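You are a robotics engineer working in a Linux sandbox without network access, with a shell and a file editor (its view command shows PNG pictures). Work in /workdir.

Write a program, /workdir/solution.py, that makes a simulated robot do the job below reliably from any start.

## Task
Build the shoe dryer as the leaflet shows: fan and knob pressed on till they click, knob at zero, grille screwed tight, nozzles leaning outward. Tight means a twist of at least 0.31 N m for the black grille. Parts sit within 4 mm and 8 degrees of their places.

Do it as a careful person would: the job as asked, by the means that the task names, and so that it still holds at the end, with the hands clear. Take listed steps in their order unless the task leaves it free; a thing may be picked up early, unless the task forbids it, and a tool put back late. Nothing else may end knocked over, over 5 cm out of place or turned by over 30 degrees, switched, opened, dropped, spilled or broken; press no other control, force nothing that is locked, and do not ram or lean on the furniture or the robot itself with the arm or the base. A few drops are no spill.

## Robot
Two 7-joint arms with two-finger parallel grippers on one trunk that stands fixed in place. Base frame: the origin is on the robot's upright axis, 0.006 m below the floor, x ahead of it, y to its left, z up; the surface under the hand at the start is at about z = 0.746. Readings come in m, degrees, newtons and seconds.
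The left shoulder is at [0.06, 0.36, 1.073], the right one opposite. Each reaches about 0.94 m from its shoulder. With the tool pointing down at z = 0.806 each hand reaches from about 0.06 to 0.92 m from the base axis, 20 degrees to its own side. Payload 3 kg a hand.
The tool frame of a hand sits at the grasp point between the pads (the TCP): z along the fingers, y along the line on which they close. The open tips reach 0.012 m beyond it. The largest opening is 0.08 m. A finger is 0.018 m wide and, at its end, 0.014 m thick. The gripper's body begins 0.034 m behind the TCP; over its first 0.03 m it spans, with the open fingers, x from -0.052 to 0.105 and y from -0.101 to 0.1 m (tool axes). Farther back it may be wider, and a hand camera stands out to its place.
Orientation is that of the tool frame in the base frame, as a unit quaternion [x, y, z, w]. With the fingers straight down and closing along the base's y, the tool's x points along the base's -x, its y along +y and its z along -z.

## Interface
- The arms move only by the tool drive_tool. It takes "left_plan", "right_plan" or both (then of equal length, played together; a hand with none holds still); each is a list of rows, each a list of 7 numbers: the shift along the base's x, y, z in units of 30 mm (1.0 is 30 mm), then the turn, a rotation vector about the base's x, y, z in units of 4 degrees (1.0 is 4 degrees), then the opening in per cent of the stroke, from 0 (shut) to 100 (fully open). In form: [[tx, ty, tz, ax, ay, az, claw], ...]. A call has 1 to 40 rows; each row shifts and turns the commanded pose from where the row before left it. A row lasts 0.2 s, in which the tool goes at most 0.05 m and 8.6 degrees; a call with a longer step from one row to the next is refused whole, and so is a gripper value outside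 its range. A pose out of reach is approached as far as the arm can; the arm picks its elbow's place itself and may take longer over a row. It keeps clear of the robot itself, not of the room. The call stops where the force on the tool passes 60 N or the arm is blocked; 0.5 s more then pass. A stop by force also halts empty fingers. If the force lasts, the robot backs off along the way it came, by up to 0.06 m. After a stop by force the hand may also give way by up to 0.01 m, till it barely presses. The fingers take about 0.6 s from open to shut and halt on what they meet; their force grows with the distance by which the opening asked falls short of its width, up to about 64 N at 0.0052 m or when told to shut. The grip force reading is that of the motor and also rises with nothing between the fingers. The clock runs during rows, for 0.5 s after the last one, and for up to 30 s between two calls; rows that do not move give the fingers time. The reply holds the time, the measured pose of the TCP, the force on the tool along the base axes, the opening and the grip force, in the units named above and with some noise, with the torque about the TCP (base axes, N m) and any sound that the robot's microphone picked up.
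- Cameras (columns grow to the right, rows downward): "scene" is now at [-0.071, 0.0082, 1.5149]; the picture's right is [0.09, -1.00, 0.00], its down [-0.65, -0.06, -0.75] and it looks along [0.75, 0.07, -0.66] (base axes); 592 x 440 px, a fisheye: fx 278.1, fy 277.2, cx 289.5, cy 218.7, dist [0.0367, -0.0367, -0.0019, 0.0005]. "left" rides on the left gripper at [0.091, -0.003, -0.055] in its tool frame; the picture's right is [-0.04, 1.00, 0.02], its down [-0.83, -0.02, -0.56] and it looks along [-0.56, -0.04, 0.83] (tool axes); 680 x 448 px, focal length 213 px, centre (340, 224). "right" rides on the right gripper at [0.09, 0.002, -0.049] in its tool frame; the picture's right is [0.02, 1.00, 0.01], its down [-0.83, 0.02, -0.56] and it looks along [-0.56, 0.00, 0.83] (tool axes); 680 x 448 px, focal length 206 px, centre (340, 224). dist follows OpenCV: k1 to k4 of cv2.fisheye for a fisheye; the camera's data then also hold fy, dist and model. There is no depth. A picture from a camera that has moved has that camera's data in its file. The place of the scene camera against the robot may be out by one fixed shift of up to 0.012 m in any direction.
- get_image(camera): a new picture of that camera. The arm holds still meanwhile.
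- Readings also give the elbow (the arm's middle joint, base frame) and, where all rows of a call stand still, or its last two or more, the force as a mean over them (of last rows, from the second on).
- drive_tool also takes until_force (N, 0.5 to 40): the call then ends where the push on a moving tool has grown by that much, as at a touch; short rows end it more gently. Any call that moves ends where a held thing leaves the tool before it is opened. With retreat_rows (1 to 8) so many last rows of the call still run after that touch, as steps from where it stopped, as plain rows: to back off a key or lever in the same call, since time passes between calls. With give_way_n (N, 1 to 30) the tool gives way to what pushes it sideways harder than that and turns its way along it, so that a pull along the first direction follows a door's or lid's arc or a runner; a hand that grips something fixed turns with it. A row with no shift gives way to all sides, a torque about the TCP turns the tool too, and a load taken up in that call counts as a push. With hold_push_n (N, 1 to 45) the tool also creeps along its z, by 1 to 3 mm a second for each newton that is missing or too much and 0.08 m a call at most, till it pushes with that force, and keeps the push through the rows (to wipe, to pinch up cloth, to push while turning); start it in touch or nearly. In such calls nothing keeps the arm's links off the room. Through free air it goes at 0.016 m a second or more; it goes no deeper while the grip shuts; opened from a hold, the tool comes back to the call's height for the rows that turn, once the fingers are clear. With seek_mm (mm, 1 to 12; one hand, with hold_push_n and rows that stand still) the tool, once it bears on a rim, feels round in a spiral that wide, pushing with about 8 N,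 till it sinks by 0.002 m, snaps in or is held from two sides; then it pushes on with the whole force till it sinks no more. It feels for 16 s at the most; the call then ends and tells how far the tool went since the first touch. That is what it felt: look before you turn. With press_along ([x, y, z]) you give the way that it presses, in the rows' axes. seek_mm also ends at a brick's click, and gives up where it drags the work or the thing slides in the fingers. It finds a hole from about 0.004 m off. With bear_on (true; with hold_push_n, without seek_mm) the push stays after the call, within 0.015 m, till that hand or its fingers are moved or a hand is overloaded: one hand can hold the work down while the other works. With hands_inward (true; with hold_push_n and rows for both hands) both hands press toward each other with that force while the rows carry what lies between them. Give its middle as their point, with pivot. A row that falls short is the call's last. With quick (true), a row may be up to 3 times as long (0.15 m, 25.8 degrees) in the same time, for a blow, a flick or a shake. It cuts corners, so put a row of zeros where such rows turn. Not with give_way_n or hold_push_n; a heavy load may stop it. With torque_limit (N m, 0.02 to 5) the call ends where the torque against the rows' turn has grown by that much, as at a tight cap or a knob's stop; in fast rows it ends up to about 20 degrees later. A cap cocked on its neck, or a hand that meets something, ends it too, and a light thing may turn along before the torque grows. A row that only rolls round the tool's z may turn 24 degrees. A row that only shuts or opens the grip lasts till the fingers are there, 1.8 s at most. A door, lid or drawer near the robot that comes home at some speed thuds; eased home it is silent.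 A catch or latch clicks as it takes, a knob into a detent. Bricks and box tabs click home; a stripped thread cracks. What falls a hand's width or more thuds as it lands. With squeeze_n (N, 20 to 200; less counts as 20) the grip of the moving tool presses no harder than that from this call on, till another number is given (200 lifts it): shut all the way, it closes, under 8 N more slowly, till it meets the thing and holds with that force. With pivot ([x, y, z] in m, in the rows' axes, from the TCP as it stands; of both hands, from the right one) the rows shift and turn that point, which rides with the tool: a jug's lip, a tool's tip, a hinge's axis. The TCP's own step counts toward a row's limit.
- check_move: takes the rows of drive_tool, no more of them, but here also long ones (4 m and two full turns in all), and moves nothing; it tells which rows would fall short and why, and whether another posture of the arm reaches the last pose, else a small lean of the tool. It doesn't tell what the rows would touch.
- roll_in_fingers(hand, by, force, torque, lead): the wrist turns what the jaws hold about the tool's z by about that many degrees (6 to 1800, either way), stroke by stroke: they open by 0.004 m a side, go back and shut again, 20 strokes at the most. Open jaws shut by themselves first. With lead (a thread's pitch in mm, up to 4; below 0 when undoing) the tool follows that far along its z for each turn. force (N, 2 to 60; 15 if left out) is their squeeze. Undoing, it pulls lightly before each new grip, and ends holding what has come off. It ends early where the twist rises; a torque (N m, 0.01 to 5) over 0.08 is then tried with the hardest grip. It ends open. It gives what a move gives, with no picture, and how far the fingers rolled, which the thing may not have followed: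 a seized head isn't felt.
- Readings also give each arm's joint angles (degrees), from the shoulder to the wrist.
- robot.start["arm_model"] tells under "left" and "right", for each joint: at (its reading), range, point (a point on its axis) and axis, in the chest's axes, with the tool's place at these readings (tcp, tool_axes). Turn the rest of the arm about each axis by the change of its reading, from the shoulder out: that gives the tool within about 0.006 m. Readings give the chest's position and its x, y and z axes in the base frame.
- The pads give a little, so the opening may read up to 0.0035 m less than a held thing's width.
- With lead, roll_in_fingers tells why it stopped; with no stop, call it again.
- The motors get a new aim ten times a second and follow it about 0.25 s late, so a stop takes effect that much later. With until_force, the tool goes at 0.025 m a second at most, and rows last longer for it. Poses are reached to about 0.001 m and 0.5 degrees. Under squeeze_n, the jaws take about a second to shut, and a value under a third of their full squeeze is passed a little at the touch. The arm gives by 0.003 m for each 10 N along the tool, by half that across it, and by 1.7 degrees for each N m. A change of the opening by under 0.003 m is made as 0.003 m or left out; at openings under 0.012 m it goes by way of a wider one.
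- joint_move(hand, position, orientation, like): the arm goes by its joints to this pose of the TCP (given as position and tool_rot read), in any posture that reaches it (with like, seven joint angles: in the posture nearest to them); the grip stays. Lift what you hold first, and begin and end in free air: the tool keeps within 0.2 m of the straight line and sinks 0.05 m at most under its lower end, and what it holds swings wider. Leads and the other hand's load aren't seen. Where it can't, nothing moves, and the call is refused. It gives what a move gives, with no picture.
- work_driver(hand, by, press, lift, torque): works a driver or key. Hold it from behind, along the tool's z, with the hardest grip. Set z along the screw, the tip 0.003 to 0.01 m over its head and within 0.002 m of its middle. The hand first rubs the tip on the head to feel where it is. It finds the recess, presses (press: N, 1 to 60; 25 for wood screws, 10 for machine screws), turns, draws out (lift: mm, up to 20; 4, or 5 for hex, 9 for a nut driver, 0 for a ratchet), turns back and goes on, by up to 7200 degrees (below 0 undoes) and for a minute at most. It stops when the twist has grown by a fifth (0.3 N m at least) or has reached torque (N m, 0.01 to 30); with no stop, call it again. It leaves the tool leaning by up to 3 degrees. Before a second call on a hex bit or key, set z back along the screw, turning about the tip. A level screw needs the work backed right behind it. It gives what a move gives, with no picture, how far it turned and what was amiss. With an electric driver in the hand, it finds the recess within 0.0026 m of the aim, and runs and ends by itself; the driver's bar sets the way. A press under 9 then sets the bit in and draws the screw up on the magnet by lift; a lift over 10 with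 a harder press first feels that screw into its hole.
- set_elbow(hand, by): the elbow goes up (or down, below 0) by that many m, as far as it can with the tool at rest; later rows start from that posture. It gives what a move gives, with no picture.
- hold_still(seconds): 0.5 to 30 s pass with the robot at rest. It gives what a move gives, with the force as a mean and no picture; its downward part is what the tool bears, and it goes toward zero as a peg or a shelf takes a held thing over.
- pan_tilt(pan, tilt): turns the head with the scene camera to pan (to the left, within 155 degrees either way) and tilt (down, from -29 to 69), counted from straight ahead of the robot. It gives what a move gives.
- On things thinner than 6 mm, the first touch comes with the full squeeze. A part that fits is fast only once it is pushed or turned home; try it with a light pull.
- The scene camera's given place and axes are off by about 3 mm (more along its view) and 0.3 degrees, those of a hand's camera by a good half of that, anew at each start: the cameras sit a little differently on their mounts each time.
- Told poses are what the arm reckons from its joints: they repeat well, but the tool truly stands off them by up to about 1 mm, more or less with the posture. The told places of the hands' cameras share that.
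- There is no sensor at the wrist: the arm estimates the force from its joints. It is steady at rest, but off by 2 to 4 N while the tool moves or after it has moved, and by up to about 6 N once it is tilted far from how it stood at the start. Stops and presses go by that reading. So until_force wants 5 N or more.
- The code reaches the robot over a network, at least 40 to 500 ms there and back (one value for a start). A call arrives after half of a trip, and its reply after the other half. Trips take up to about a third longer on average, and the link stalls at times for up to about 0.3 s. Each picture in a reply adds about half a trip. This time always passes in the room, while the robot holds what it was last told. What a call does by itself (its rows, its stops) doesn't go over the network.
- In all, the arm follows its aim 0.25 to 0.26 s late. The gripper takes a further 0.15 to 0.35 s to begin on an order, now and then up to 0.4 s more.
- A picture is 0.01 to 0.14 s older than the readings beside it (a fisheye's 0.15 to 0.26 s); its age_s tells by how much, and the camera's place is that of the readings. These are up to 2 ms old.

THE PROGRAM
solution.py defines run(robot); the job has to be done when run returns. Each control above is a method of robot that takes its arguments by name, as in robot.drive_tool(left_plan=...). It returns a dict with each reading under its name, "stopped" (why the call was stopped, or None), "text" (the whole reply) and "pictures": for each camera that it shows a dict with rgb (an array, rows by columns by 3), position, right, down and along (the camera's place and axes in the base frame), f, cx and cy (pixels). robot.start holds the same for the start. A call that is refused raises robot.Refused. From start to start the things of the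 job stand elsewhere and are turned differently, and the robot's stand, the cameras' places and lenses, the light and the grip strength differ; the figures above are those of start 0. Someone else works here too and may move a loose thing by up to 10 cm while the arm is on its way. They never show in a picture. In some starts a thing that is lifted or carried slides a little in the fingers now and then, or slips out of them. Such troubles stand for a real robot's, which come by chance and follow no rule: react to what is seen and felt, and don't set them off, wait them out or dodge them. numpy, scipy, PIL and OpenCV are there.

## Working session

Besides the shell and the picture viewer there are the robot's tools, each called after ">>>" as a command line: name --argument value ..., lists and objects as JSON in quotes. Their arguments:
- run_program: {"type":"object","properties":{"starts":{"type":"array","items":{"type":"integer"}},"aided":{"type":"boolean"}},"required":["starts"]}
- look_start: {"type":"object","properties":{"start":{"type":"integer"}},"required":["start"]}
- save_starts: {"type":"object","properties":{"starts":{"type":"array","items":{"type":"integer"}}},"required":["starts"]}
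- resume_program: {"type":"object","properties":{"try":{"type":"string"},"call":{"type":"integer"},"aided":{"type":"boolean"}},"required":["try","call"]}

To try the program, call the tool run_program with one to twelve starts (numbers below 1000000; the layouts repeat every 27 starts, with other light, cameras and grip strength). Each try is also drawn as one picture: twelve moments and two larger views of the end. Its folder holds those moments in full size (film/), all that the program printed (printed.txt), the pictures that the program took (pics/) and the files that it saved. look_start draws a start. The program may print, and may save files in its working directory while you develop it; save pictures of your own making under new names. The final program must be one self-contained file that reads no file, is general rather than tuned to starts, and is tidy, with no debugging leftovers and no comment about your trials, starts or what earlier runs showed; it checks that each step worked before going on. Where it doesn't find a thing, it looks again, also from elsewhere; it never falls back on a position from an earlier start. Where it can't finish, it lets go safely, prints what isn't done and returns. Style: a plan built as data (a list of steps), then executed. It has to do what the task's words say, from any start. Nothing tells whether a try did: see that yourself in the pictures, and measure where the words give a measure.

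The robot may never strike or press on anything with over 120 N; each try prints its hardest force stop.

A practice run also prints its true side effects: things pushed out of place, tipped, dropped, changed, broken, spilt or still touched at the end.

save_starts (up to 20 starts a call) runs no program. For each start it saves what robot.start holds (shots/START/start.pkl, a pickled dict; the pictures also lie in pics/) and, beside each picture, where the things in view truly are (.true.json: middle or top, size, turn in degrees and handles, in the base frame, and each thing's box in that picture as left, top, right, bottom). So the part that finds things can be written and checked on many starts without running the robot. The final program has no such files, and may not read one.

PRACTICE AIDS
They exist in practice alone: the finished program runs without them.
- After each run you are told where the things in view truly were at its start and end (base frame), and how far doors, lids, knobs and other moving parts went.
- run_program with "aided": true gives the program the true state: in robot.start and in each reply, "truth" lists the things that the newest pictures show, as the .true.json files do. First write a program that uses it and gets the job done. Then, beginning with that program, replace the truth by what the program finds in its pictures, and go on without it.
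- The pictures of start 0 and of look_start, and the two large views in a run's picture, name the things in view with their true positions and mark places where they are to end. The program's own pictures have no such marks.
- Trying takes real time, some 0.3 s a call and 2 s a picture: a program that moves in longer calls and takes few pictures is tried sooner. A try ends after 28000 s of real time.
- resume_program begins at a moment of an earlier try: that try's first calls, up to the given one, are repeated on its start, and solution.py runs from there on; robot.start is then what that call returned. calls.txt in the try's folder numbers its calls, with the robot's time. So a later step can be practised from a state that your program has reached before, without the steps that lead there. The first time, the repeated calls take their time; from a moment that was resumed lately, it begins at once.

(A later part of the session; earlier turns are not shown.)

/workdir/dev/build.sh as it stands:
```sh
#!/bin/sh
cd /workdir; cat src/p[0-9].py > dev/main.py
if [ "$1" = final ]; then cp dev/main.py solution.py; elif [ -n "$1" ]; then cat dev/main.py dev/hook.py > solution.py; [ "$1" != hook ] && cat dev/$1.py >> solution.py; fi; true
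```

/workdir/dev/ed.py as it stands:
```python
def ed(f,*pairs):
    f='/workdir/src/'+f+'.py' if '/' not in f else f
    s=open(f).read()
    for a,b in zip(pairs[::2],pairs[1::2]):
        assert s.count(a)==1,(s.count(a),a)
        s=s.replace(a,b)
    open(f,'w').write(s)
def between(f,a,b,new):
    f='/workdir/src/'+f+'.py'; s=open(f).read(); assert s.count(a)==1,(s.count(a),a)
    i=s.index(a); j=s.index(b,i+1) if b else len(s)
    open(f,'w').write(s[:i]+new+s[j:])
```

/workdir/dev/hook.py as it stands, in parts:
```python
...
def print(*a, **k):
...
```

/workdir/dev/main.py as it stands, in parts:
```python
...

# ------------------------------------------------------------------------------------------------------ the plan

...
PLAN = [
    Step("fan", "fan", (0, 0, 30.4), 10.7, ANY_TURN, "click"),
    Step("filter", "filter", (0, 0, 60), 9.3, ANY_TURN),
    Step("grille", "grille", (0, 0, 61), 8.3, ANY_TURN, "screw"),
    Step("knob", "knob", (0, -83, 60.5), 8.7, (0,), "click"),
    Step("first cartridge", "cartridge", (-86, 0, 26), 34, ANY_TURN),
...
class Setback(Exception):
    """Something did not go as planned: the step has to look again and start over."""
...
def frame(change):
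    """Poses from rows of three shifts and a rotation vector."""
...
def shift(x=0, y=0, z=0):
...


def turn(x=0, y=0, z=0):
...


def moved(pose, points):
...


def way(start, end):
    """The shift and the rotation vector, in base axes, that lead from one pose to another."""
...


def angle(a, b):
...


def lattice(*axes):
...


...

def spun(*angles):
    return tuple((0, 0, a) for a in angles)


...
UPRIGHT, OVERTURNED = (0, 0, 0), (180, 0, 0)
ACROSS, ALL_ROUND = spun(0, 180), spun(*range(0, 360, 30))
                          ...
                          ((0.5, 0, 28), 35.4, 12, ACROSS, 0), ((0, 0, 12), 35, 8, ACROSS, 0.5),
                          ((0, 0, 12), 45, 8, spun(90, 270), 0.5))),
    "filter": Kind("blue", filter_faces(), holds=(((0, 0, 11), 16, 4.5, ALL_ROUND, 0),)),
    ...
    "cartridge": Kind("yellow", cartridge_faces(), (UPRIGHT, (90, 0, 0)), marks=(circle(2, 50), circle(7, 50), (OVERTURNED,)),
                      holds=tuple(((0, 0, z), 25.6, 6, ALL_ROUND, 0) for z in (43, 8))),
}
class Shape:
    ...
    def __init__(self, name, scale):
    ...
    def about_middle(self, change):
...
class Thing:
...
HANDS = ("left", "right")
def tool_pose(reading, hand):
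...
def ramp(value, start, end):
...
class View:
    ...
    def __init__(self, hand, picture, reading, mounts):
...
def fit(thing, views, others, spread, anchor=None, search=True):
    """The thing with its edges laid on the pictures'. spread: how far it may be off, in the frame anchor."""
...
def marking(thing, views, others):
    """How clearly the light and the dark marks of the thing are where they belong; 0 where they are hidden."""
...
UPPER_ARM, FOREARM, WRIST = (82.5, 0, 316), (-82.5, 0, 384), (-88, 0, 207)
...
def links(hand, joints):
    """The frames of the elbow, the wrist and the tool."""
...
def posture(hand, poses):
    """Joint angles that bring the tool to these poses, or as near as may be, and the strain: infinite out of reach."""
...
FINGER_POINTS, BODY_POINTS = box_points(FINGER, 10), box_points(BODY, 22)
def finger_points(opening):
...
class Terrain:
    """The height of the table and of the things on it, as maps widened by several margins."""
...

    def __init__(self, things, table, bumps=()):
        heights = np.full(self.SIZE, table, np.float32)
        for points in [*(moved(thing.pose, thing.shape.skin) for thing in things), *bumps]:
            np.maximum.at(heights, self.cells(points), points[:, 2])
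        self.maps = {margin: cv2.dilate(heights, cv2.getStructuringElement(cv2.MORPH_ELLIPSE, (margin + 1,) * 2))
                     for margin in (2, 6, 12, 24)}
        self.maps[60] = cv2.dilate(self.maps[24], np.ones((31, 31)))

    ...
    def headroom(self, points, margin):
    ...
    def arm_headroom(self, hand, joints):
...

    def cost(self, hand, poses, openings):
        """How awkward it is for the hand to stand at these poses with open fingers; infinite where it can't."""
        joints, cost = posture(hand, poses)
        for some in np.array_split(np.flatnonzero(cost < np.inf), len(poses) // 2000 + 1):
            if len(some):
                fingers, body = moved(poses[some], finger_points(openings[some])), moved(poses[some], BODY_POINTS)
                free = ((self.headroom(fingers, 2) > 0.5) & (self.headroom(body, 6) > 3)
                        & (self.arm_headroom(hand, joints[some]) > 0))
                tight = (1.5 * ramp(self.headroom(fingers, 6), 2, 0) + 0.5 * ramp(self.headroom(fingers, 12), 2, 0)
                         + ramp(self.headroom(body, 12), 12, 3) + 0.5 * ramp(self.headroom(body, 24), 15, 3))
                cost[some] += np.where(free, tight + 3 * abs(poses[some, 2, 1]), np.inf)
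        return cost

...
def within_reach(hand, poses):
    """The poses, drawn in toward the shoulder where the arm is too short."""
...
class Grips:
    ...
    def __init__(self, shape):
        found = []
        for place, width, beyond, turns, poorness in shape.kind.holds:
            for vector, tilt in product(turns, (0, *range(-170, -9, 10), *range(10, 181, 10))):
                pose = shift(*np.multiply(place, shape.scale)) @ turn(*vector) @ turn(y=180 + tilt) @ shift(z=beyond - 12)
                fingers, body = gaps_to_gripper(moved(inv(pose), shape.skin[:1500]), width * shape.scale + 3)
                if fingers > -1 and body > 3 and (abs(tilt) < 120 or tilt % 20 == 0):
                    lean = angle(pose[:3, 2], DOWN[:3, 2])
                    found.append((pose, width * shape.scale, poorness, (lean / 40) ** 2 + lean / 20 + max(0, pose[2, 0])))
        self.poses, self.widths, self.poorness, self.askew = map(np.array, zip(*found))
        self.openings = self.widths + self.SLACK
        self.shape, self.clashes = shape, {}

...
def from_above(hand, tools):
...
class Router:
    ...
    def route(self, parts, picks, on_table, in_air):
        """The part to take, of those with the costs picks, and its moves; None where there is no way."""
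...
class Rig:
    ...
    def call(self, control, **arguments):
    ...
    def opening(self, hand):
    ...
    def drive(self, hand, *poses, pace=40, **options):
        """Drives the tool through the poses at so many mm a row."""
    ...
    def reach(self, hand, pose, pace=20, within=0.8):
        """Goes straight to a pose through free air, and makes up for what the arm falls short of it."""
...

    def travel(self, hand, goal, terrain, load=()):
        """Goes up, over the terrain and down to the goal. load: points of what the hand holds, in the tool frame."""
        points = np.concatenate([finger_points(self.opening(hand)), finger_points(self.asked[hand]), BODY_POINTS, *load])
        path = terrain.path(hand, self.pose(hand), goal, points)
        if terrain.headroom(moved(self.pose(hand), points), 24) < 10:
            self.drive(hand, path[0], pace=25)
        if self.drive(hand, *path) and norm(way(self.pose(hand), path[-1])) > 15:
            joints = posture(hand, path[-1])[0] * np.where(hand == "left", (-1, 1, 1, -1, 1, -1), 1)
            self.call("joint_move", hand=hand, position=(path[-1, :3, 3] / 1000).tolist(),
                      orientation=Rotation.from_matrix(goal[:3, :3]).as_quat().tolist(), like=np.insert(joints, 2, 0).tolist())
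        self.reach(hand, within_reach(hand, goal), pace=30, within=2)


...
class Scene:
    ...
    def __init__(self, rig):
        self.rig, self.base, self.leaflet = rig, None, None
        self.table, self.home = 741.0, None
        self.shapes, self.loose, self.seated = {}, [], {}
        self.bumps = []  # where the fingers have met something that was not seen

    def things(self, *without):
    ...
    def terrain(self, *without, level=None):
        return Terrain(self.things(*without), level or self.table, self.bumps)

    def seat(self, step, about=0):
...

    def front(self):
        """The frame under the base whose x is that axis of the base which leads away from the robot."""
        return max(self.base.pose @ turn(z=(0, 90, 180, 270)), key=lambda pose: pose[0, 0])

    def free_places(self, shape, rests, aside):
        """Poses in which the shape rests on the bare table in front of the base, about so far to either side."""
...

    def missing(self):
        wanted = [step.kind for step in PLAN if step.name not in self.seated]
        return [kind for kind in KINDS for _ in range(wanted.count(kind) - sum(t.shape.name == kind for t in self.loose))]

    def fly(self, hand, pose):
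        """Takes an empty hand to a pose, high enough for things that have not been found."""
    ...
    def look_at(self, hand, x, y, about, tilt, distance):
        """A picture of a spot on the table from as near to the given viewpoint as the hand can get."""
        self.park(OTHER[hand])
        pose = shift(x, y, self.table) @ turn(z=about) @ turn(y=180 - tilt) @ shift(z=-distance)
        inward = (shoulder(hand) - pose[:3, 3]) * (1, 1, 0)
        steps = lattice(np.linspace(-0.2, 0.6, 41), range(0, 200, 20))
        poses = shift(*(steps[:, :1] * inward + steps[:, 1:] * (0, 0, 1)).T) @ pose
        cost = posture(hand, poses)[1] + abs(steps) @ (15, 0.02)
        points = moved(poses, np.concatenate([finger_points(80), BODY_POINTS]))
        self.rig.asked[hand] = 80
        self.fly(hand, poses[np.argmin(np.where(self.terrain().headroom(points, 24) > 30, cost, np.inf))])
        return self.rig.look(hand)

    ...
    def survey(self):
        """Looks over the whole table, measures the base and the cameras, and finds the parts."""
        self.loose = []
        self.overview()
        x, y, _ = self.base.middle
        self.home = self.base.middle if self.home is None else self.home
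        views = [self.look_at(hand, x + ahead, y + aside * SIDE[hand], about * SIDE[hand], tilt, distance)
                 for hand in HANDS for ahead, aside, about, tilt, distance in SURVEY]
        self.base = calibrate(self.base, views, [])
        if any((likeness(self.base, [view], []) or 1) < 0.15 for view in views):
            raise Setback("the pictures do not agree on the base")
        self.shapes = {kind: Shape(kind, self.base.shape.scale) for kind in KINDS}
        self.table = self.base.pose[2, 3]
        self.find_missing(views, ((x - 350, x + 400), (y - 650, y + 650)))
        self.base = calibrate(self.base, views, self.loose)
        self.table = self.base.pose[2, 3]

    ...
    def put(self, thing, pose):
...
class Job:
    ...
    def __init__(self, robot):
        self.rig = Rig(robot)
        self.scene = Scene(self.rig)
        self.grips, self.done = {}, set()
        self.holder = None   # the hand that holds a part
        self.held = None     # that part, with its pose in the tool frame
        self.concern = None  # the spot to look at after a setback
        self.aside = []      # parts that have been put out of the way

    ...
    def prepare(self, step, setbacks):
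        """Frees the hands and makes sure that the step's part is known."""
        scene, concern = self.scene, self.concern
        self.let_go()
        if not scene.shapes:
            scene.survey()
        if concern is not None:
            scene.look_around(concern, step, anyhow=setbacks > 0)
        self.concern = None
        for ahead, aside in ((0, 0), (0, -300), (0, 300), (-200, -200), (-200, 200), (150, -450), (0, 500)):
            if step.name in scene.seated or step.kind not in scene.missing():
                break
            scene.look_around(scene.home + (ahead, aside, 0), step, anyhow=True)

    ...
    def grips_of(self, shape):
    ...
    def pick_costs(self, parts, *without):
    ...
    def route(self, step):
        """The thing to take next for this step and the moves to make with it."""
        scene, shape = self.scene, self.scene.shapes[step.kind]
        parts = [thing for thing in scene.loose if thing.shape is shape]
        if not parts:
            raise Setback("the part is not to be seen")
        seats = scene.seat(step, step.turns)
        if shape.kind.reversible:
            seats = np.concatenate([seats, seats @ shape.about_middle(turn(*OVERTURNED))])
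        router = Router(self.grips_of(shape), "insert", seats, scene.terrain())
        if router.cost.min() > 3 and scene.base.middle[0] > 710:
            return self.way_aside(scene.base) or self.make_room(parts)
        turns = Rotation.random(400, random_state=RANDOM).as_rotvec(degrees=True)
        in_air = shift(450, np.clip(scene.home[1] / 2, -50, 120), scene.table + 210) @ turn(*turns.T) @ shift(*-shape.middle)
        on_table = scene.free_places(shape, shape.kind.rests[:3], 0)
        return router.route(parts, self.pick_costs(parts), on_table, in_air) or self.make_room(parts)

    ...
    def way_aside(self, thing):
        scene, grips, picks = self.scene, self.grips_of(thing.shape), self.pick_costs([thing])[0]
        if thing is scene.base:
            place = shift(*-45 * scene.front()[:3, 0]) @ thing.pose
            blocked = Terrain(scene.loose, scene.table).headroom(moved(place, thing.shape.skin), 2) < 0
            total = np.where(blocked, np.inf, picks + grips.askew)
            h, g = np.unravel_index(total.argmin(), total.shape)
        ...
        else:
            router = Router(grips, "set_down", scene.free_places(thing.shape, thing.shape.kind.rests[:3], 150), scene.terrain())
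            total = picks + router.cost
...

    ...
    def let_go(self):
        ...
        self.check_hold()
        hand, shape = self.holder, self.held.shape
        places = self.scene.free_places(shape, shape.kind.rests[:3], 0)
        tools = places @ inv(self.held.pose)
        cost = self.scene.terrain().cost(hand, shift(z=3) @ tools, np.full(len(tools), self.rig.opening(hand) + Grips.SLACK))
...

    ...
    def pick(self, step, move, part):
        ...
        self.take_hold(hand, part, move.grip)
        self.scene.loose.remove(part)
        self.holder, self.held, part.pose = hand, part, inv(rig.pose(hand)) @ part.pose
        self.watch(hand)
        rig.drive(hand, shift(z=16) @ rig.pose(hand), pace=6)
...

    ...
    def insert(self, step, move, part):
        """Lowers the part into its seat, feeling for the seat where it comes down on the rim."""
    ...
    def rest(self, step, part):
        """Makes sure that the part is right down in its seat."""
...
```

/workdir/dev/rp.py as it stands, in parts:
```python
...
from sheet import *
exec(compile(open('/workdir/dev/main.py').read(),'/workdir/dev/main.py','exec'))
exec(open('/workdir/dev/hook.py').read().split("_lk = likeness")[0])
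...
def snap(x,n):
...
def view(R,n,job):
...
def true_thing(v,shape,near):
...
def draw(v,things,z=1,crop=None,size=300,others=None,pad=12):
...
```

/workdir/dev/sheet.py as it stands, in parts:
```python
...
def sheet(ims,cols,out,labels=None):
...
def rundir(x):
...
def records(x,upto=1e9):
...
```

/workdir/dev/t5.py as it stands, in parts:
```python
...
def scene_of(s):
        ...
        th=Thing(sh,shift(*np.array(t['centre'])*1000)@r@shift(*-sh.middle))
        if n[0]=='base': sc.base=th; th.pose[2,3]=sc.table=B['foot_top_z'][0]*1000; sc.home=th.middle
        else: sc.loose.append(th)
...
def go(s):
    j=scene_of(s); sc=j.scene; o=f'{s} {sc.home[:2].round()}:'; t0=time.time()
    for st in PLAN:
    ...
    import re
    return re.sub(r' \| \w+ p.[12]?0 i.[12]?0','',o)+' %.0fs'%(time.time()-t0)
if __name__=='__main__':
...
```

View /workdir/view/a.png

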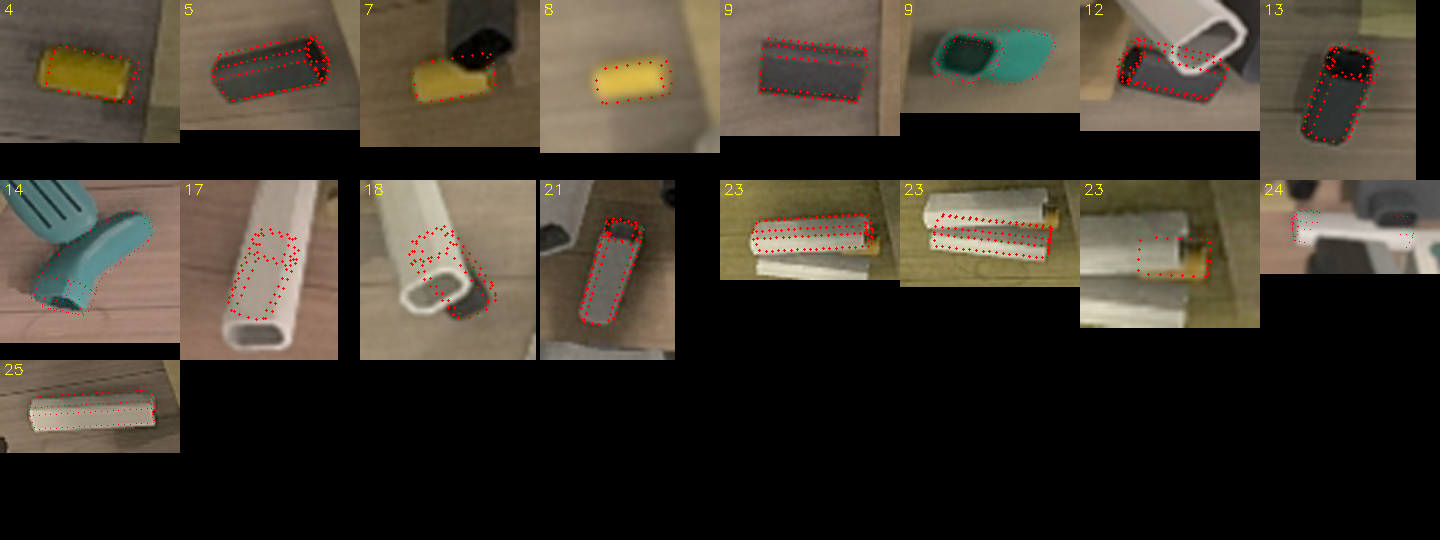

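```bash
cd /workdir/dev && cat > /tmp/e.py <<'E'
import sys; sys.path.insert(0,'/workdir/dev')
from ed import *
ed('p1','''def spun(*angles):
    return tuple((0, 0, a) for a in angles)
''','''def spun(*angles, lean=0):
    return tuple(tuple(way(np.eye(4), turn(y=lean) @ turn(z=a))[3:]) for a in angles)
''',
'''((0, 0, 12), 45, 8, spun(90, 270), 0.5))),''','''((0, 0, 12), 45, 8, spun(90, 270), 0.5), ((22, 0, 71.5), 21.5, 8, spun(90, 270, lean=35), 1.5))),''',
'''holds=tuple(((0, 0, z), 25.6, 6, ALL_ROUND, 0) for z in (43, 8))),''',
'''holds=(*(((0, 0, z), 25.6, 6, ALL_ROUND, 0) for z in (43, 8)),
                             ((0, 0, 25), 49.6, 6, ((90, 0, 0), (-90, 0, 0)), 0.5))),''')
ed('p3','''product(turns, (0, *range(-170, -9, 10), *range(10, 181, 10))):''','''product(turns, range(-170, 190, 10 if len(turns) > 2 else 5)):''',
'''if fingers > -1 and body > 3 and (abs(tilt) < 120 or tilt % 20 == 0):''','''if fingers > -1 and body > 3:''',
'''    def __init__(self, things, table, bumps=()):
''','''    def __init__(self, things, table, bumps=(), middle=0):
        self.middle = middle
''',
'''    def cost(self, hand, poses, openings):''','''    def over_table(self, hand, joints):
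        """Whether the wrist stays within the table's width, beyond which the room is not known."""
        _, wrist, tool = links(hand, joints)
        return np.maximum(*(abs(link[..., 1, 3] - self.middle) for link in (wrist, tool @ shift(z=-WRIST[2])))) < 640

    def cost(self, hand, poses, openings):''',
'''                        & (self.arm_headroom(hand, joints[some]) > 0))''','''                        & (self.arm_headroom(hand, joints[some]) > 0) & self.over_table(hand, joints[some]))''')
between('p4','    def travel(self','# ------------------------------------------------------------------------------------------',
'''    def raise_elbow(self, hand):
        """Swings the elbow back up if it has strayed to a side."""
        top = links(hand, posture(hand, self.pose(hand))[0])[0][:3, 3]
        stray = top - np.multiply(self.reading[hand + "_elbow"], 1000)
        if norm(stray) > 70 and stray[2] > 10:
            self.call("set_elbow", hand=hand, by=float(stray[2] / 1000))

    def travel(self, hand, goal, terrain, load=()):
        """Goes up, over the terrain and down to the goal. load: points of what the hand holds, in the tool frame."""
        points = np.concatenate([finger_points(self.opening(hand)), finger_points(self.asked[hand]), BODY_POINTS, *load])
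        path = terrain.path(hand, self.pose(hand), goal, points)
        if terrain.headroom(moved(self.pose(hand), points), 24) < 10:
            self.drive(hand, path[0], pace=25)
        for stretch in np.array_split(path, len(path) // 14 + 1):
            stopped = self.drive(hand, *stretch)
            if stopped and norm(way(self.pose(hand), stretch[-1])) > 15:
                raise Setback(f"the {hand} arm stopped: {stopped}")
            self.raise_elbow(hand)
        self.reach(hand, within_reach(hand, goal), pace=30, within=2)


''')
ed('p4','''return Terrain(self.things(*without), level or self.table, self.bumps)''','''return Terrain(self.things(*without), level or self.table, self.bumps, self.home[1, 3])''',
'''        self.table, self.home = 741.0, None
''','''        self.table = 741.0
        self.home = np.eye(4)  # under the base as it was found, with x along that of its axes which leads ahead
''',
'''        self.home = self.base.middle if self.home is None else self.home
''','''        self.home = max(self.base.pose @ turn(z=(0, 90, 180, 270)), key=lambda pose: pose[0, 0])
''',
'''scene.home + (ahead, aside, 0)''','''moved(scene.home, (ahead, aside, 0))[0]''',
'''np.clip(scene.home[1] / 2, -50, 120)''','''np.clip(scene.home[1, 3] / 2, -50, 120)''',
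'''scene.free_places(shape, shape.kind.rests[:3], 0)
        return''','''scene.free_places(parts, 0)
        return''',
'''scene.front()[:3, 0]''','''scene.home[:3, 0]''',
'''scene.free_places(thing.shape, thing.shape.kind.rests[:3], 150)''','''scene.free_places([thing], 150)''',
'''        hand, shape = self.holder, self.held.shape
        places = self.scene.free_places(shape, shape.kind.rests[:3], 0)
''','''        hand, places = self.holder, self.scene.free_places([self.picked], 0)
''',
'''        self.concern = None  # the spot''','''        self.picked = None   # the same part as it stood before
        self.concern = None  # the spot''',
'''        self.scene.loose.remove(part)
''','''        self.scene.loose.remove(part)
        self.picked = Thing(part.shape, part.pose)
''',
'''        cost = posture(hand, poses)[1] + abs(steps) @ (15, 0.02)
        points = moved(poses, np.concatenate([finger_points(80), BODY_POINTS]))
        self.rig.asked[hand] = 80
        self.fly(hand, poses[np.argmin(np.where(self.terrain().headroom(points, 24) > 30, cost, np.inf))])
''','''        (joints, strain), terrain = posture(hand, poses), self.terrain()
        points = moved(poses, np.concatenate([finger_points(80), BODY_POINTS]))
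        free = (terrain.headroom(points, 24) > 30) & terrain.over_table(hand, joints)
        self.rig.asked[hand] = 80
        self.fly(hand, poses[np.argmin(np.where(free, strain + abs(steps) @ (15, 0.02), np.inf))])
''')
between('p4','    def front(self):','    def missing(self):','''    def free_places(self, parts, aside):
        """Poses in which such parts rest on the bare table in front of the base, about so far to either side."""
        shape, rests = parts[0].shape, []
        for pose in [*turn(*np.transpose(shape.kind.rests[:3] + (OVERTURNED,) * shape.kind.reversible)),
                     *(shift(*-part.pose[:3, 3]) @ part.pose for part in map(levelled, parts))]:
            rests += [pose] * all(angle(pose[2], rest[2]) > 15 for rest in rests)
        turned = (turn(z=np.arange(0, 360, 30))[:, None] @ rests).reshape(-1, 4, 4) @ shift(*-shape.middle)
        turned = shift(z=self.table - moved(turned, shape.corners)[..., 2].min(1)) @ turned
        spots = lattice((-210, -240, -270), range(-150, 151, 30), 0)
        cost = abs(abs(spots[:, 1]) - aside) + 3 * np.maximum(abs(spots[:, 1]) + spots[:, 0] + 120, 0)
        spots = moved(self.home, spots) * (1, 1, 0)
        taken = np.concatenate([moved(t.pose, t.shape.skin[:500]) for t in self.things()] + self.bumps) * (1, 1, 0)
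        cost += 600 * ramp(cKDTree(taken).query(spots)[0], 140, 30) ** 2 + 0.2 * abs(spots[:, 1])
        return (shift(*spots[np.argsort(cost)[:2]].T)[:, None] @ turned).reshape(-1, 4, 4)

''')
ed('/workdir/dev/t5.py','sc.home=th.middle','sc.home=max(th.pose@turn(z=(0,90,180,270)),key=lambda p:p[0,0])','sc.home[:2].round()','sc.home[:2,3].round()',r"p.[12]?0 i.[12]?0",r"p.(\d|1\d|20) i.(\d|1\d|20)\b")
E
python /tmp/e.py && ./build.sh && time python t5.py $(seq 0 26) | cut -c1-330
```

```text
0 [605. 126.]: | car <long> pR0 sR0 pR0 iR0 14s
1 [712.  96.]: | kno <nozz> pL0 sL0 pL0 iL0 | lon pL35 iL35 | noz pL48 iL48 18s
2 [743.  20.]: | kno <nozz> pL0 sL0 pL0 iL0 | car <long> pR0 sR0 pR0 iR0 | noz <base> dL0 pL10 iL10 | noz pL70 sL70 pR0 iR0 | noz FAIL  its seat 26s
3 [670. 129.]: | lon pL25 iL25 | noz <base> dL65 FAIL  its seat 14s
4 [749. -88.]: | kno <nozz> pL0 sL0 pL20 iL20 | car pR40 hL89 sL10 pR0 iR0 | noz <base> dR0 pL55 sL55 pR20 iR20 | noz pL55 sL55 pR0 iR0 | noz FAIL  its seat 32s
5 [736.  21.]: | kno pL30 sL30 pL0 iL0 | car <long> pR10 sR10 pR40 sR40 pR0 iR0 | lon pR30 sR30 pR15 iR15 | noz <base> dL0 pL25 iL25 | sho pR40 iR40 | sho pR35 hL30 iL0 | noz pL25 iL25 36s
6 [735. 123.]: | noz pL25 iL25 | noz pL51 sL51 pR0 iR0 | noz FAIL  its seat 14s
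7 [720. 126.]: | car pR0 sR0 pL0 iL0 | car <shor> pR0 sR0 <long> pR5 sR5 pR30 sR30 pL30 hR63 iR0 | lon pR30 iR30 23s
8 [688.   2.]: | gri <nozz> pL0 sL0 pL0 iL0 | car pR20 sR70 pL0 iL0 12s
9 [632. 213.]: | sho pR40 iR50 | noz pL4 hR91 iR10 10s
10 [702.  73.]: 6s
11 [634.   4.]: | kno pL30 sL30 pR0 iR0 | car pR50 sR50 pR0 iR0 15s
12 [631.  68.]: | sho pR25 hL46 iL0 14s
13 [635.  95.]: | sho pR10 sR10 pL5 iL5 | sho pR20 hL68 iL0 20s
14 [660. 110.]: | car <long> pR0 sR0 pR0 iR0 | noz pL4 hR89 iR0 19s
15 [675.  61.]: | gri pL25 iL25 | kno <nozz> pL0 sL0 pL0 iL0 11s
16 [674. 245.]: | gri <base> dR0 pL20 iL20 | kno pL20 sL20 pR0 iR0 | lon pR25 iR25 11s
17 [700.  27.]: | car pR60 sR60 pR0 iR0 | lon pR25 iR25 | noz pL30 iL30 | sho pR15 sR75 pR0 iR0 19s
18 [617. 132.]: | sho pR25 hL38 iL5 14s
19 [681. 140.]: | kno pL30 sL30 pR0 iR0 10s
20 [705.  91.]: | gri pR40 iR40 | car <long> pR5 sR5 pR40 sR40 pR0 iR0 16s
21 [648.  20.]: | kno pL30 sL30 pR0 iR0 | lon pR15 sR75 pR0 iR0 | noz pL45 iL45 22s
22 [726.  34.]: | kno <nozz> pL0 sL0 pL0 iL0 | lon pR25 iR25 | lon pR30 iR30 | noz <base> dL0 pR0 iR0 | sho pR35 sR35 pL0 iL0 18s
23 [659. 297.]: | kno <nozz> pL0 sL0 pL0 iL0 | car <shor> pR0 sR0 FAIL  its seat | lon FAIL  its seat | lon FAIL  its seat 46s
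24 [665. 306.]: | car pR30 sR30 pL10 iL10 | lon <base> dL0 pL0 hR29 iR30 | sho pR25 iR25 | noz pL55 sL55 pR0 iR0 39s
25 [646. 284.]: | kno pL30 sL30 pR10 iR10 | car <shor> pL5 sL5 <shor> pR15 sR15 pL30 sL30 pR10 iR10 | lon pL40 iL40 | lon pR20 hL24 iL0 35s
26 [687.  -1.]: | noz pL30 iL30 6s
real	4m33.602s
user	8m33.473s
sys	0m2.931s
```

```bash
cd /workdir/dev && cat > t7.py <<'E'
"""t7.py START: explains the first routing failure"""
from t5 import *
np.set_printoptions(precision=1)
def why(j,P,t,g,hands=HANDS):
    for h in hands:
        T=(np.reshape(P,(-1,1,4,4))@g.poses).reshape(-1,4,4); op=np.tile(g.openings,len(T)//len(g.poses)); a=from_above(h,T); q,c=posture(h,T); r=a&(c<np.inf)
        f=t.headroom(moved(T,finger_points(op)),2)>.5; b=t.headroom(moved(T,BODY_POINTS),6)>3; arm=t.arm_headroom(h,q)>0; w=t.over_table(h,q)
        print('    ',h,'above',a.sum(),'clear',(a&f&b).sum(),'reach',r.sum(),'fing',(r&f).sum(),'body',(r&b).sum(),'both',(r&f&b).sum(),'arm',(r&f&b&arm).sum(),'wall',(r&f&b&arm&w).sum())
ims=[]
for s in map(int,sys.argv[1:]):
    j=scene_of(s); sc=j.scene
    try:
        for st in PLAN:
            for k in range(8):
                part,moves=j.route(st); m=moves[-1]; sc.put(part,m.place)
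                if m.action=='insert': sc.seated[st.name]=part; sc.loose.remove(part); break
    except Setback:
        print(s,st.name,sc.base.middle); g=j.grips_of(sc.shapes[st.kind]); print('  seat'); why(j,sc.seat(st,st.turns),sc.terrain(),g)
        for p in sc.loose:
            if p.shape.name==st.kind: print('  ',p.middle,np.degrees(np.arctan2(p.pose[1,0],p.pose[0,0])).round(),j.pick_costs([p]).min()); why(j,p.pose,sc.terrain(p,level=p.foot),g)
        m=sc.terrain().maps[2]; m=np.clip((m-sc.table)*.8+(m>sc.table+1)*60,0,255).astype(np.uint8)
        ims.append(m[150:520,180:820][::-1,::-1].copy())
if ims: sheet(ims,2,'a')
E
python t7.py 2 3 4 6 23
```

```text
2 second low nozzle [698.8  28.6 782.5]
  seat
     left above 222 clear 191 reach 142 fing 142 body 140 both 140 arm 135 wall 135
     right above 222 clear 191 reach 127 fing 127 body 112 both 112 arm 107 wall 107
   [909. 209. 798.] -113.0 inf
     left above 222 clear 119 reach 5 fing 2 body 0 both 0 arm 0 wall 0
     right above 222 clear 119 reach 0 fing 0 body 0 both 0 arm 0 wall 0
3 second low nozzle [625.1 131.4 777. ]
  seat
     left above 215 clear 184 reach 143 fing 143 body 128 both 128 arm 125 wall 125
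     right above 215 clear 184 reach 125 fing 125 body 110 both 110 arm 105 wall 105
   [796. 303. 793.] -25.0 inf
     left above 215 clear 61 reach 104 fing 92 body 15 both 15 arm 0 wall 0
     right above 215 clear 61 reach 0 fing 0 body 0 both 0 arm 0 wall 0
4 second low nozzle [705.3 -77.1 774.7]
  seat
     left above 198 clear 171 reach 117 fing 117 body 117 both 117 arm 112 wall 112
     right above 198 clear 171 reach 131 fing 131 body 118 both 118 arm 113 wall 113
   [921. 133. 791.] -98.0 inf
     left above 198 clear 116 reach 12 fing 12 body 0 both 0 arm 0 wall 0
     right above 198 clear 116 reach 0 fing 0 body 0 both 0 arm 0 wall 0
6 second low nozzle [735.  123.  789.6]
  seat
     left above 206 clear 177 reach 126 fing 126 body 124 both 124 arm 119 wall 119
     right above 206 clear 177 reach 103 fing 103 body 90 both 90 arm 85 wall 85
   [880. 370. 806.] -81.0 inf
     left above 206 clear 116 reach 13 fing 13 body 0 both 0 arm 0 wall 0
     right above 206 clear 116 reach 0 fing 0 body 0 both 0 arm 0 wall 0
23 second cartridge [659. 297. 791.]
  seat
     left above 6048 clear 420 reach 3780 fing 336 body 1296 both 324 arm 324 wall 324
     right above 6048 clear 420 reach 1284 fing 0 body 264 both 0 arm 0 wall 0
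   [ 817. -109.  762.] -177.0 inf
     left above 206 clear 0 reach 7 fing 0 body 0 both 0 arm 0 wall 0
     right above 206 clear 0 reach 58 fing 0 body 18 both 0 arm 0 wall 0
```

```bash
cd /workdir/dev && cat > /tmp/a.py <<'E'
import sys; sys.path.insert(0,'/workdir/dev')
from t7 import *
j=scene_of(23); sc=j.scene
for p in sc.loose:
    if 'duct' in p.shape.name:
        print(p.shape.name,p.middle,j.pick_costs([p]).min(),j.way_aside(p) is not None); why(j,p.pose,sc.terrain(p,level=p.foot),j.grips_of(p.shape),['right'])
E
python /tmp/a.py
```

```text
long duct [ 799. -167.  768.] inf False
     right above 174 clear 0 reach 113 fing 0 body 79 both 0 arm 0 wall 0
long duct [ 859. -165.  768.] inf False
     right above 174 clear 0 reach 16 fing 0 body 11 both 0 arm 0 wall 0
short duct [709. 101. 796.] 0.05151146244752533 True
     right above 326 clear 133 reach 140 fing 137 body 63 both 63 arm 63 wall 63
short duct [729. -13. 796.] 0.01883014911633819 True
     right above 326 clear 158 reach 131 fing 131 body 99 both 99 arm 99 wall 99
```

View /workdir/view/a.png

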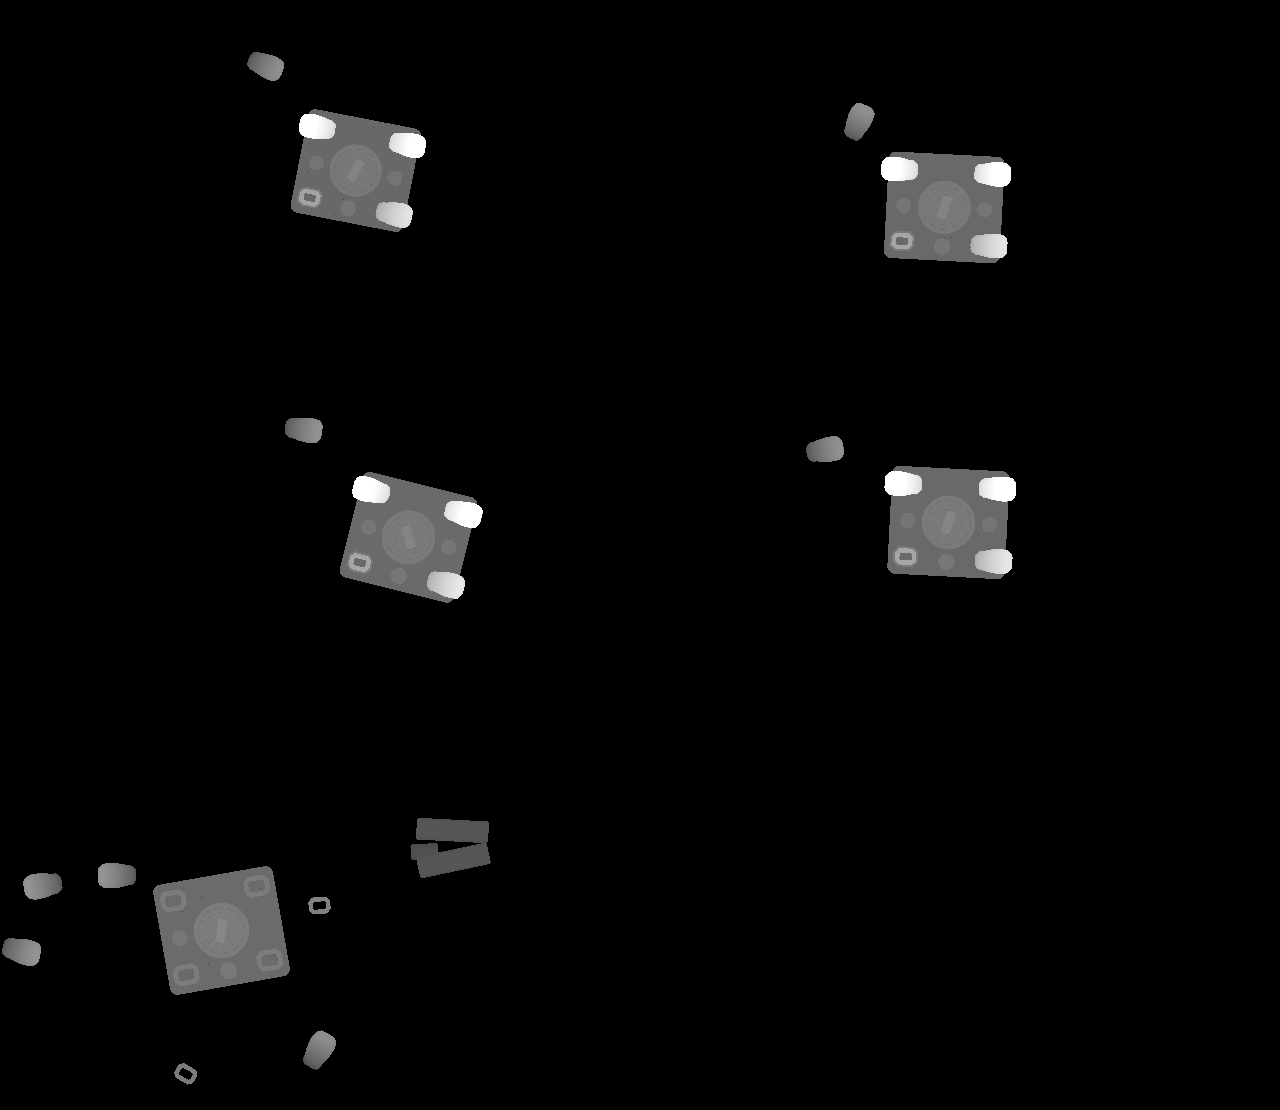

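```bash
cd /workdir/dev && cat > /tmp/a.py <<'E'
import sys; sys.path.insert(0,'/workdir/dev')
from rp import *
np.set_printoptions(precision=1)
R=records('019_26')
for h in HANDS:
    C=tool_pose(R[0][3],h)
    for n in range(1,102 if h=='left' else 57):
        name,k,o,st=R[n]
        if name=='drive_tool' and h+'_plan' in k:
            for r in k[h+'_plan']:
                C[:3,3]+=np.array(r[:3])*30; C[:3,:3]=turn(*np.array(r[3:6])*4)[:3,:3]@C[:3,:3]
            if n>20: print(h[0],n,np.array(k[h+'_plan'])[:,:3].sum(0)*30,way(C,tool_pose(st,h)),(o['stopped'] or '')[:20],'short' in o['text'])
E
python /tmp/a.py | sed 's/  */ /g'
```

```text
l 21 [94.8 1.4 0.1] [-0.3 -0.3 -0.1 0.1 0.1 -0. ] False
l 23 [-388.6 -17.9 87.1] [-0.1 0.6 -0.5 -0.3 -0.4 0. ] False
l 24 [-0.2 -0.9 -4.2] [ 0.2 -0.1 -0.1 0.1 0.1 -0. ] False
l 65 [ 346.9 -309.9 -244.8] [-0. 0. 0. 0.2 -0.1 0.1] False
l 66 [ -0.1 0. -12.7] [ 0.4 -0.2 0.1 0.3 -0.2 -0.2] False
l 68 [ -0.5 -0.1 -17. ] [ 0.2 0.2 0.2 0.4 -0.3 -0.4] False
l 69 [ 0.2 -0.4 -18. ] [-0.3 -0.8 2.4 0.4 0.2 -0.1] stopped in row 4 (le False
l 70 [ 0.5 1. -2.2] [-0.1 -1.3 4.4 -0. 0.2 0.2] False
l 72 [-0.1 -0.1 -3.3] [ 0.1 -1.3 7.5 -0. 0.2 0.2] False
l 73 [-0.3 0. -1.6] [ 0. -1.4 8.1 -0. 0.2 0.2] False
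l 74 [-0.4 0.1 -1. ] [ 0.4 -1.4 9.1 -0. 0.2 0.2] False
l 75 [-0.4 0.1 -0.7] [ 0.8 -1.6 9.8 -0. 0.1 0.2] False
l 76 [-0.2 0.1 -0.4] [ 1. -1.7 10.2 -0. 0.1 0.2] False
l 77 [-0.2 0.1 -0.4] [ 1.3 -1.8 10.6 -0. 0.1 0.2] False
l 78 [-0.3 0.1 3.9] [ 1.5 -1.8 6.7 -0. -0.1 0.2] False
l 79 [ 0.2 -0.1 1.8] [ 1.3 -1.7 4.8 -0. 0.1 0.2] False
l 80 [ 0.1 -0.1 1.1] [ 1. -1.5 3.8 -0. 0.1 0.2] False
l 81 [ 0.2 -0.1 0.7] [ 0.1 -0.7 3.2 -0. 0.2 0.2] False
l 82 [0. 0. 0.] [-0.1 -1.1 3.1 -0. 0.2 0.2] False
l 83 [ 0. -0. 23.7] [-0.6 -0.3 1.8 -0. 0.2 0.2] False
l 84 [-120.2 405.7 -27.7] [-0.7 -0.9 2. -0.1 -0.1 -0.2] False
l 86 [ 0.2 0.7 -18.1] [-0.4 -0.5 2.1 0.4 -0.1 -0.2] False
l 87 [-0.4 -0.4 -0.1] [-0. 0.1 1.9 0.3 -0. -0.2] False
l 88 [ -0.4 -0.5 -17.8] [-0.2 -0. 1.4 0.2 0. -0.4] False
l 90 [0. 0. 0.] [-0.1 -0.1 1.6 0.2 0. -0.4] False
l 92 [ 0. 0. 16.] [-0.6 -0.4 1.9 0.2 -0.1 -0.2] False
l 94 [ 123.2 -406.7 67.3] [-0.8 -0.5 2.4 -0. -0.1 -0.1] False
l 95 [ 0.3 0.1 -3.5] [-0.1 -0.1 1.5 -0. -0. -0. ] False
l 97 [ -0.9 -0.2 -16.1] [-0.3 0.3 2.6 -0.1 0. 0.1] False
l 98 [ 0.2 -0.3 -1.1] [-0.1 -0.4 2.2 -0.2 0. -0.2] False
l 99 [-0.2 0.7 0.4] [-0.4 -0.3 1.5 0.3 -0. 0. ] False
l 101 [ 0.3 -0.2 0.8] [-0. -0.2 2. 0.2 -0. 0.3] False
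r 25 [ 340.6 342.2 -130.6] [-0.1 0.5 -1.1 0. -0. 0. ] False
r 26 [ 0.1 -0.8 -9.4] [-0.3 0. -0. 0.1 -0.1 -0.1] False
r 28 [-18.3 -54.6 -14.7] [-0.4 -0.8 0.5 0.3 -0. 0.3] False
r 30 [ 26.8 -37.7 11. ] [-0.7 0. 0.4 -0.3 -0.3 0.2] False
r 32 [ 15. -330.9 63.8] [-0.8 -0.4 -0.1 -0. -0.1 -0.1] False
r 34 [-69.8 60.5 -3. ] [ 0.3 0.1 0.3 0.1 -0.1 -0.3] False
r 36 [94. -0.6 -0.1] [ 0.2 -0.6 -0.6 0. 0.1 -0.1] False
r 38 [-133.4 99.3 -196.2] [-0.3 0.3 0.6 -0.1 -0.1 0. ] False
r 39 [ 0.5 -0.9 -11.4] [-0.7 0.2 0.4 0.1 -0.1 0.2] False
r 41 [ 0.9 0. -16.8] [-0.3 -0.4 0.5 0. 0. 0.1] False
r 42 [ -0.4 0.6 -18.1] [-0.1 0.3 0.7 0. 0.2 -0. ] False
r 44 [-0.5 -0.8 -0.2] [-0.6 -0.4 0. -0.1 0.4 -0.2] False
r 45 [0.5 0.7 0.6] [-0.3 0.1 0.6 -0.2 -0. 0.1] False
r 46 [-0.3 -0.5 -0.6] [ 0. 0.5 0.2 -0.2 0.2 -0.1] False
r 47 [0. 0. 0.] [ 0. 0.1 0.1 -0.2 0.2 -0.1] False
r 49 [ 0. 0. 16.] [-0.4 0.1 0.1 -0.3 0.2 -0.1] False
r 51 [ 91.1 233.4 68.8] [-0. 0.1 0.4 -0.2 0.3 0.2] False
r 52 [ -0.3 -0. -31. ] [-0.7 0.6 0.3 -0. 0.2 0.1] False
r 54 [ 0.8 -0.4 -16.9] [-0.2 0. 0.2 0.2 0.2 0.1] False
r 55 [-0.5 0.5 0.1] [-0.1 -0. -0.1 -0.1 0.1 0. ] False
```

```bash
cd /workdir/dev && cat > /tmp/a.py <<'E'
import sys; sys.path.insert(0,'/workdir/dev')
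from rp import *
import re
for run in ('019_0','019_19','019_26'):
    R=records(run); job=snap(run,150); S=job.scene.shapes; log=open(rundir(run)+'/log.txt').read()
    V=[view(R,n,job) for n in range(7,38) if R[n][0]=='get_image']
    def m(t,V): 
        s=[marking(Thing(t.shape,t.pose@t.shape.about_middle(turn(*v))),V,[]) for v in (UPRIGHT,*t.shape.kind.marks[2])]
        return '%.2f/%.2f'%(s[0],max(s[2:-1] if len(s)>2 else s[1:]))
    v=V[0]; v.truth=[t for w in V for t in w.truth]
    for k in ('cartridge','knob','base'):
        C={tuple(t['centre']) for t in v.truth if k in t['name']}
        print(run,k,'survey',[m(true_thing(v,S[k],np.array(c)*1000) if k!='base' else job.scene.base,V) for c in C],end=' close ')
        for n in re.findall(r'(\d+) img .*\n(?: +(?:follow|held).*\n)*? +(?:follow|held) '+k,log)[:14]:
            w=view(R,int(n),job); t=true_thing(w,S[k],w.tool[:3,3]); t=fit(t,[w],[],(1,1,1,.1,.1,1)); print(m(t,[w]),end=' ')
        print()
E
python /tmp/a.py | sed 's/0\././g'
```

```text
019_0 cartridge survey ['-.13/.00', '.80/.00'] close .28/.00 .14/.00 .16/.00 .18/.00 .15/.00 .15/.00 .17/.00 .31/.00 .23/.00 .32/.00 .32/.00 
019_0 knob survey ['1.92/1.29'] close .63/.24 .12/.06 .13/.05 .14/.05 .13/.02 .13/.03 .65/.14 .79/.17 .25/.00 
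019_0 base survey ['9.03/-9.20'] close .62/-.64 .59/-.59 .60/-.62 .79/-.98 .53/-.70 .68/-.85 .65/-.81 .55/-.71 .86/-1.04 .71/-.87 .43/-.57 .77/-1.21 .50/-.95 .69/-1.10 
019_19 cartridge survey ['.94/.00', '.78/.00'] close .27/.00 .15/.00 .19/.00 .19/.00 .25/.00 .23/.00 .30/.00 .21/.00 .11/.00 .11/.00 .15/.00 .18/.00 .20/.00 .22/.00 
019_19 knob survey ['2.90/2.07'] close 1.46/.52 .51/.44 .43/.37 .46/.38 .89/.36 1.05/.13 .78/.10 .43/.05 .40/.11 .41/.11 .40/.10 .40/.11 .78/.11 .82/.11 
019_19 base survey ['11.01/-1.20'] close .00/.00 .00/.00 .00/.00 .00/.00 .00/.00 1.58/-.84 .00/.00 2.27/-1.22 3.04/-1.75 .00/.00 3.29/-1.94 3.29/-1.97 .00/.00 2.25/-1.53 
019_26 cartridge survey ['.79/.00', '.37/.00'] close .25/.00 .18/.00 .18/.00 .17/.00 .20/.00 .21/.00 .20/.00 .13/.00 .18/.00 .19/.00 .19/.00 .26/.00 .31/.00 .21/.00 
019_26 knob survey ['2.57/1.61'] close .38/.58 .13/.63 -.00/.76 -.02/.75 .39/.42 .31/.47 .89/.16 .54/.17 .29/.00 
019_26 base survey ['1.88/-1.30'] close .00/.00 .00/.00 .00/.00 .00/.00 .00/.00 .00/.00 2.68/-1.54 2.47/-1.62 .00/.00 .00/.00 2.33/-1.52 2.53/-1.60 3.55/-1.69 2.24/-1.45 
```

```bash
cd /workdir/dev && cat > /tmp/b.py <<'E'
import sys; sys.path.insert(0,'/workdir/dev')
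from rp import *
import re
ims=[];lab=[]
for run,k in (('019_26','knob'),('019_0','knob'),('019_19','knob'),('019_0','cartridge')):
    R=records(run); job=snap(run,150); S=job.scene.shapes; log=open(rundir(run)+'/log.txt').read()
    N=re.findall(r'(\d+) img .*\n(?: +(?:follow|held).*\n)*? +(?:follow|held) '+k,log)
    for n in [N[i] for i in (0,1,3,5,6,7)]:
        w=view(R,int(n),job); t=true_thing(w,S[k],w.tool[:3,3]); ims.append(draw(w,[],crop=t,size=170)); lab.append(n)
sheet(ims,6,'a',lab)
E
python /tmp/b.py
```

```text
(no output)
```

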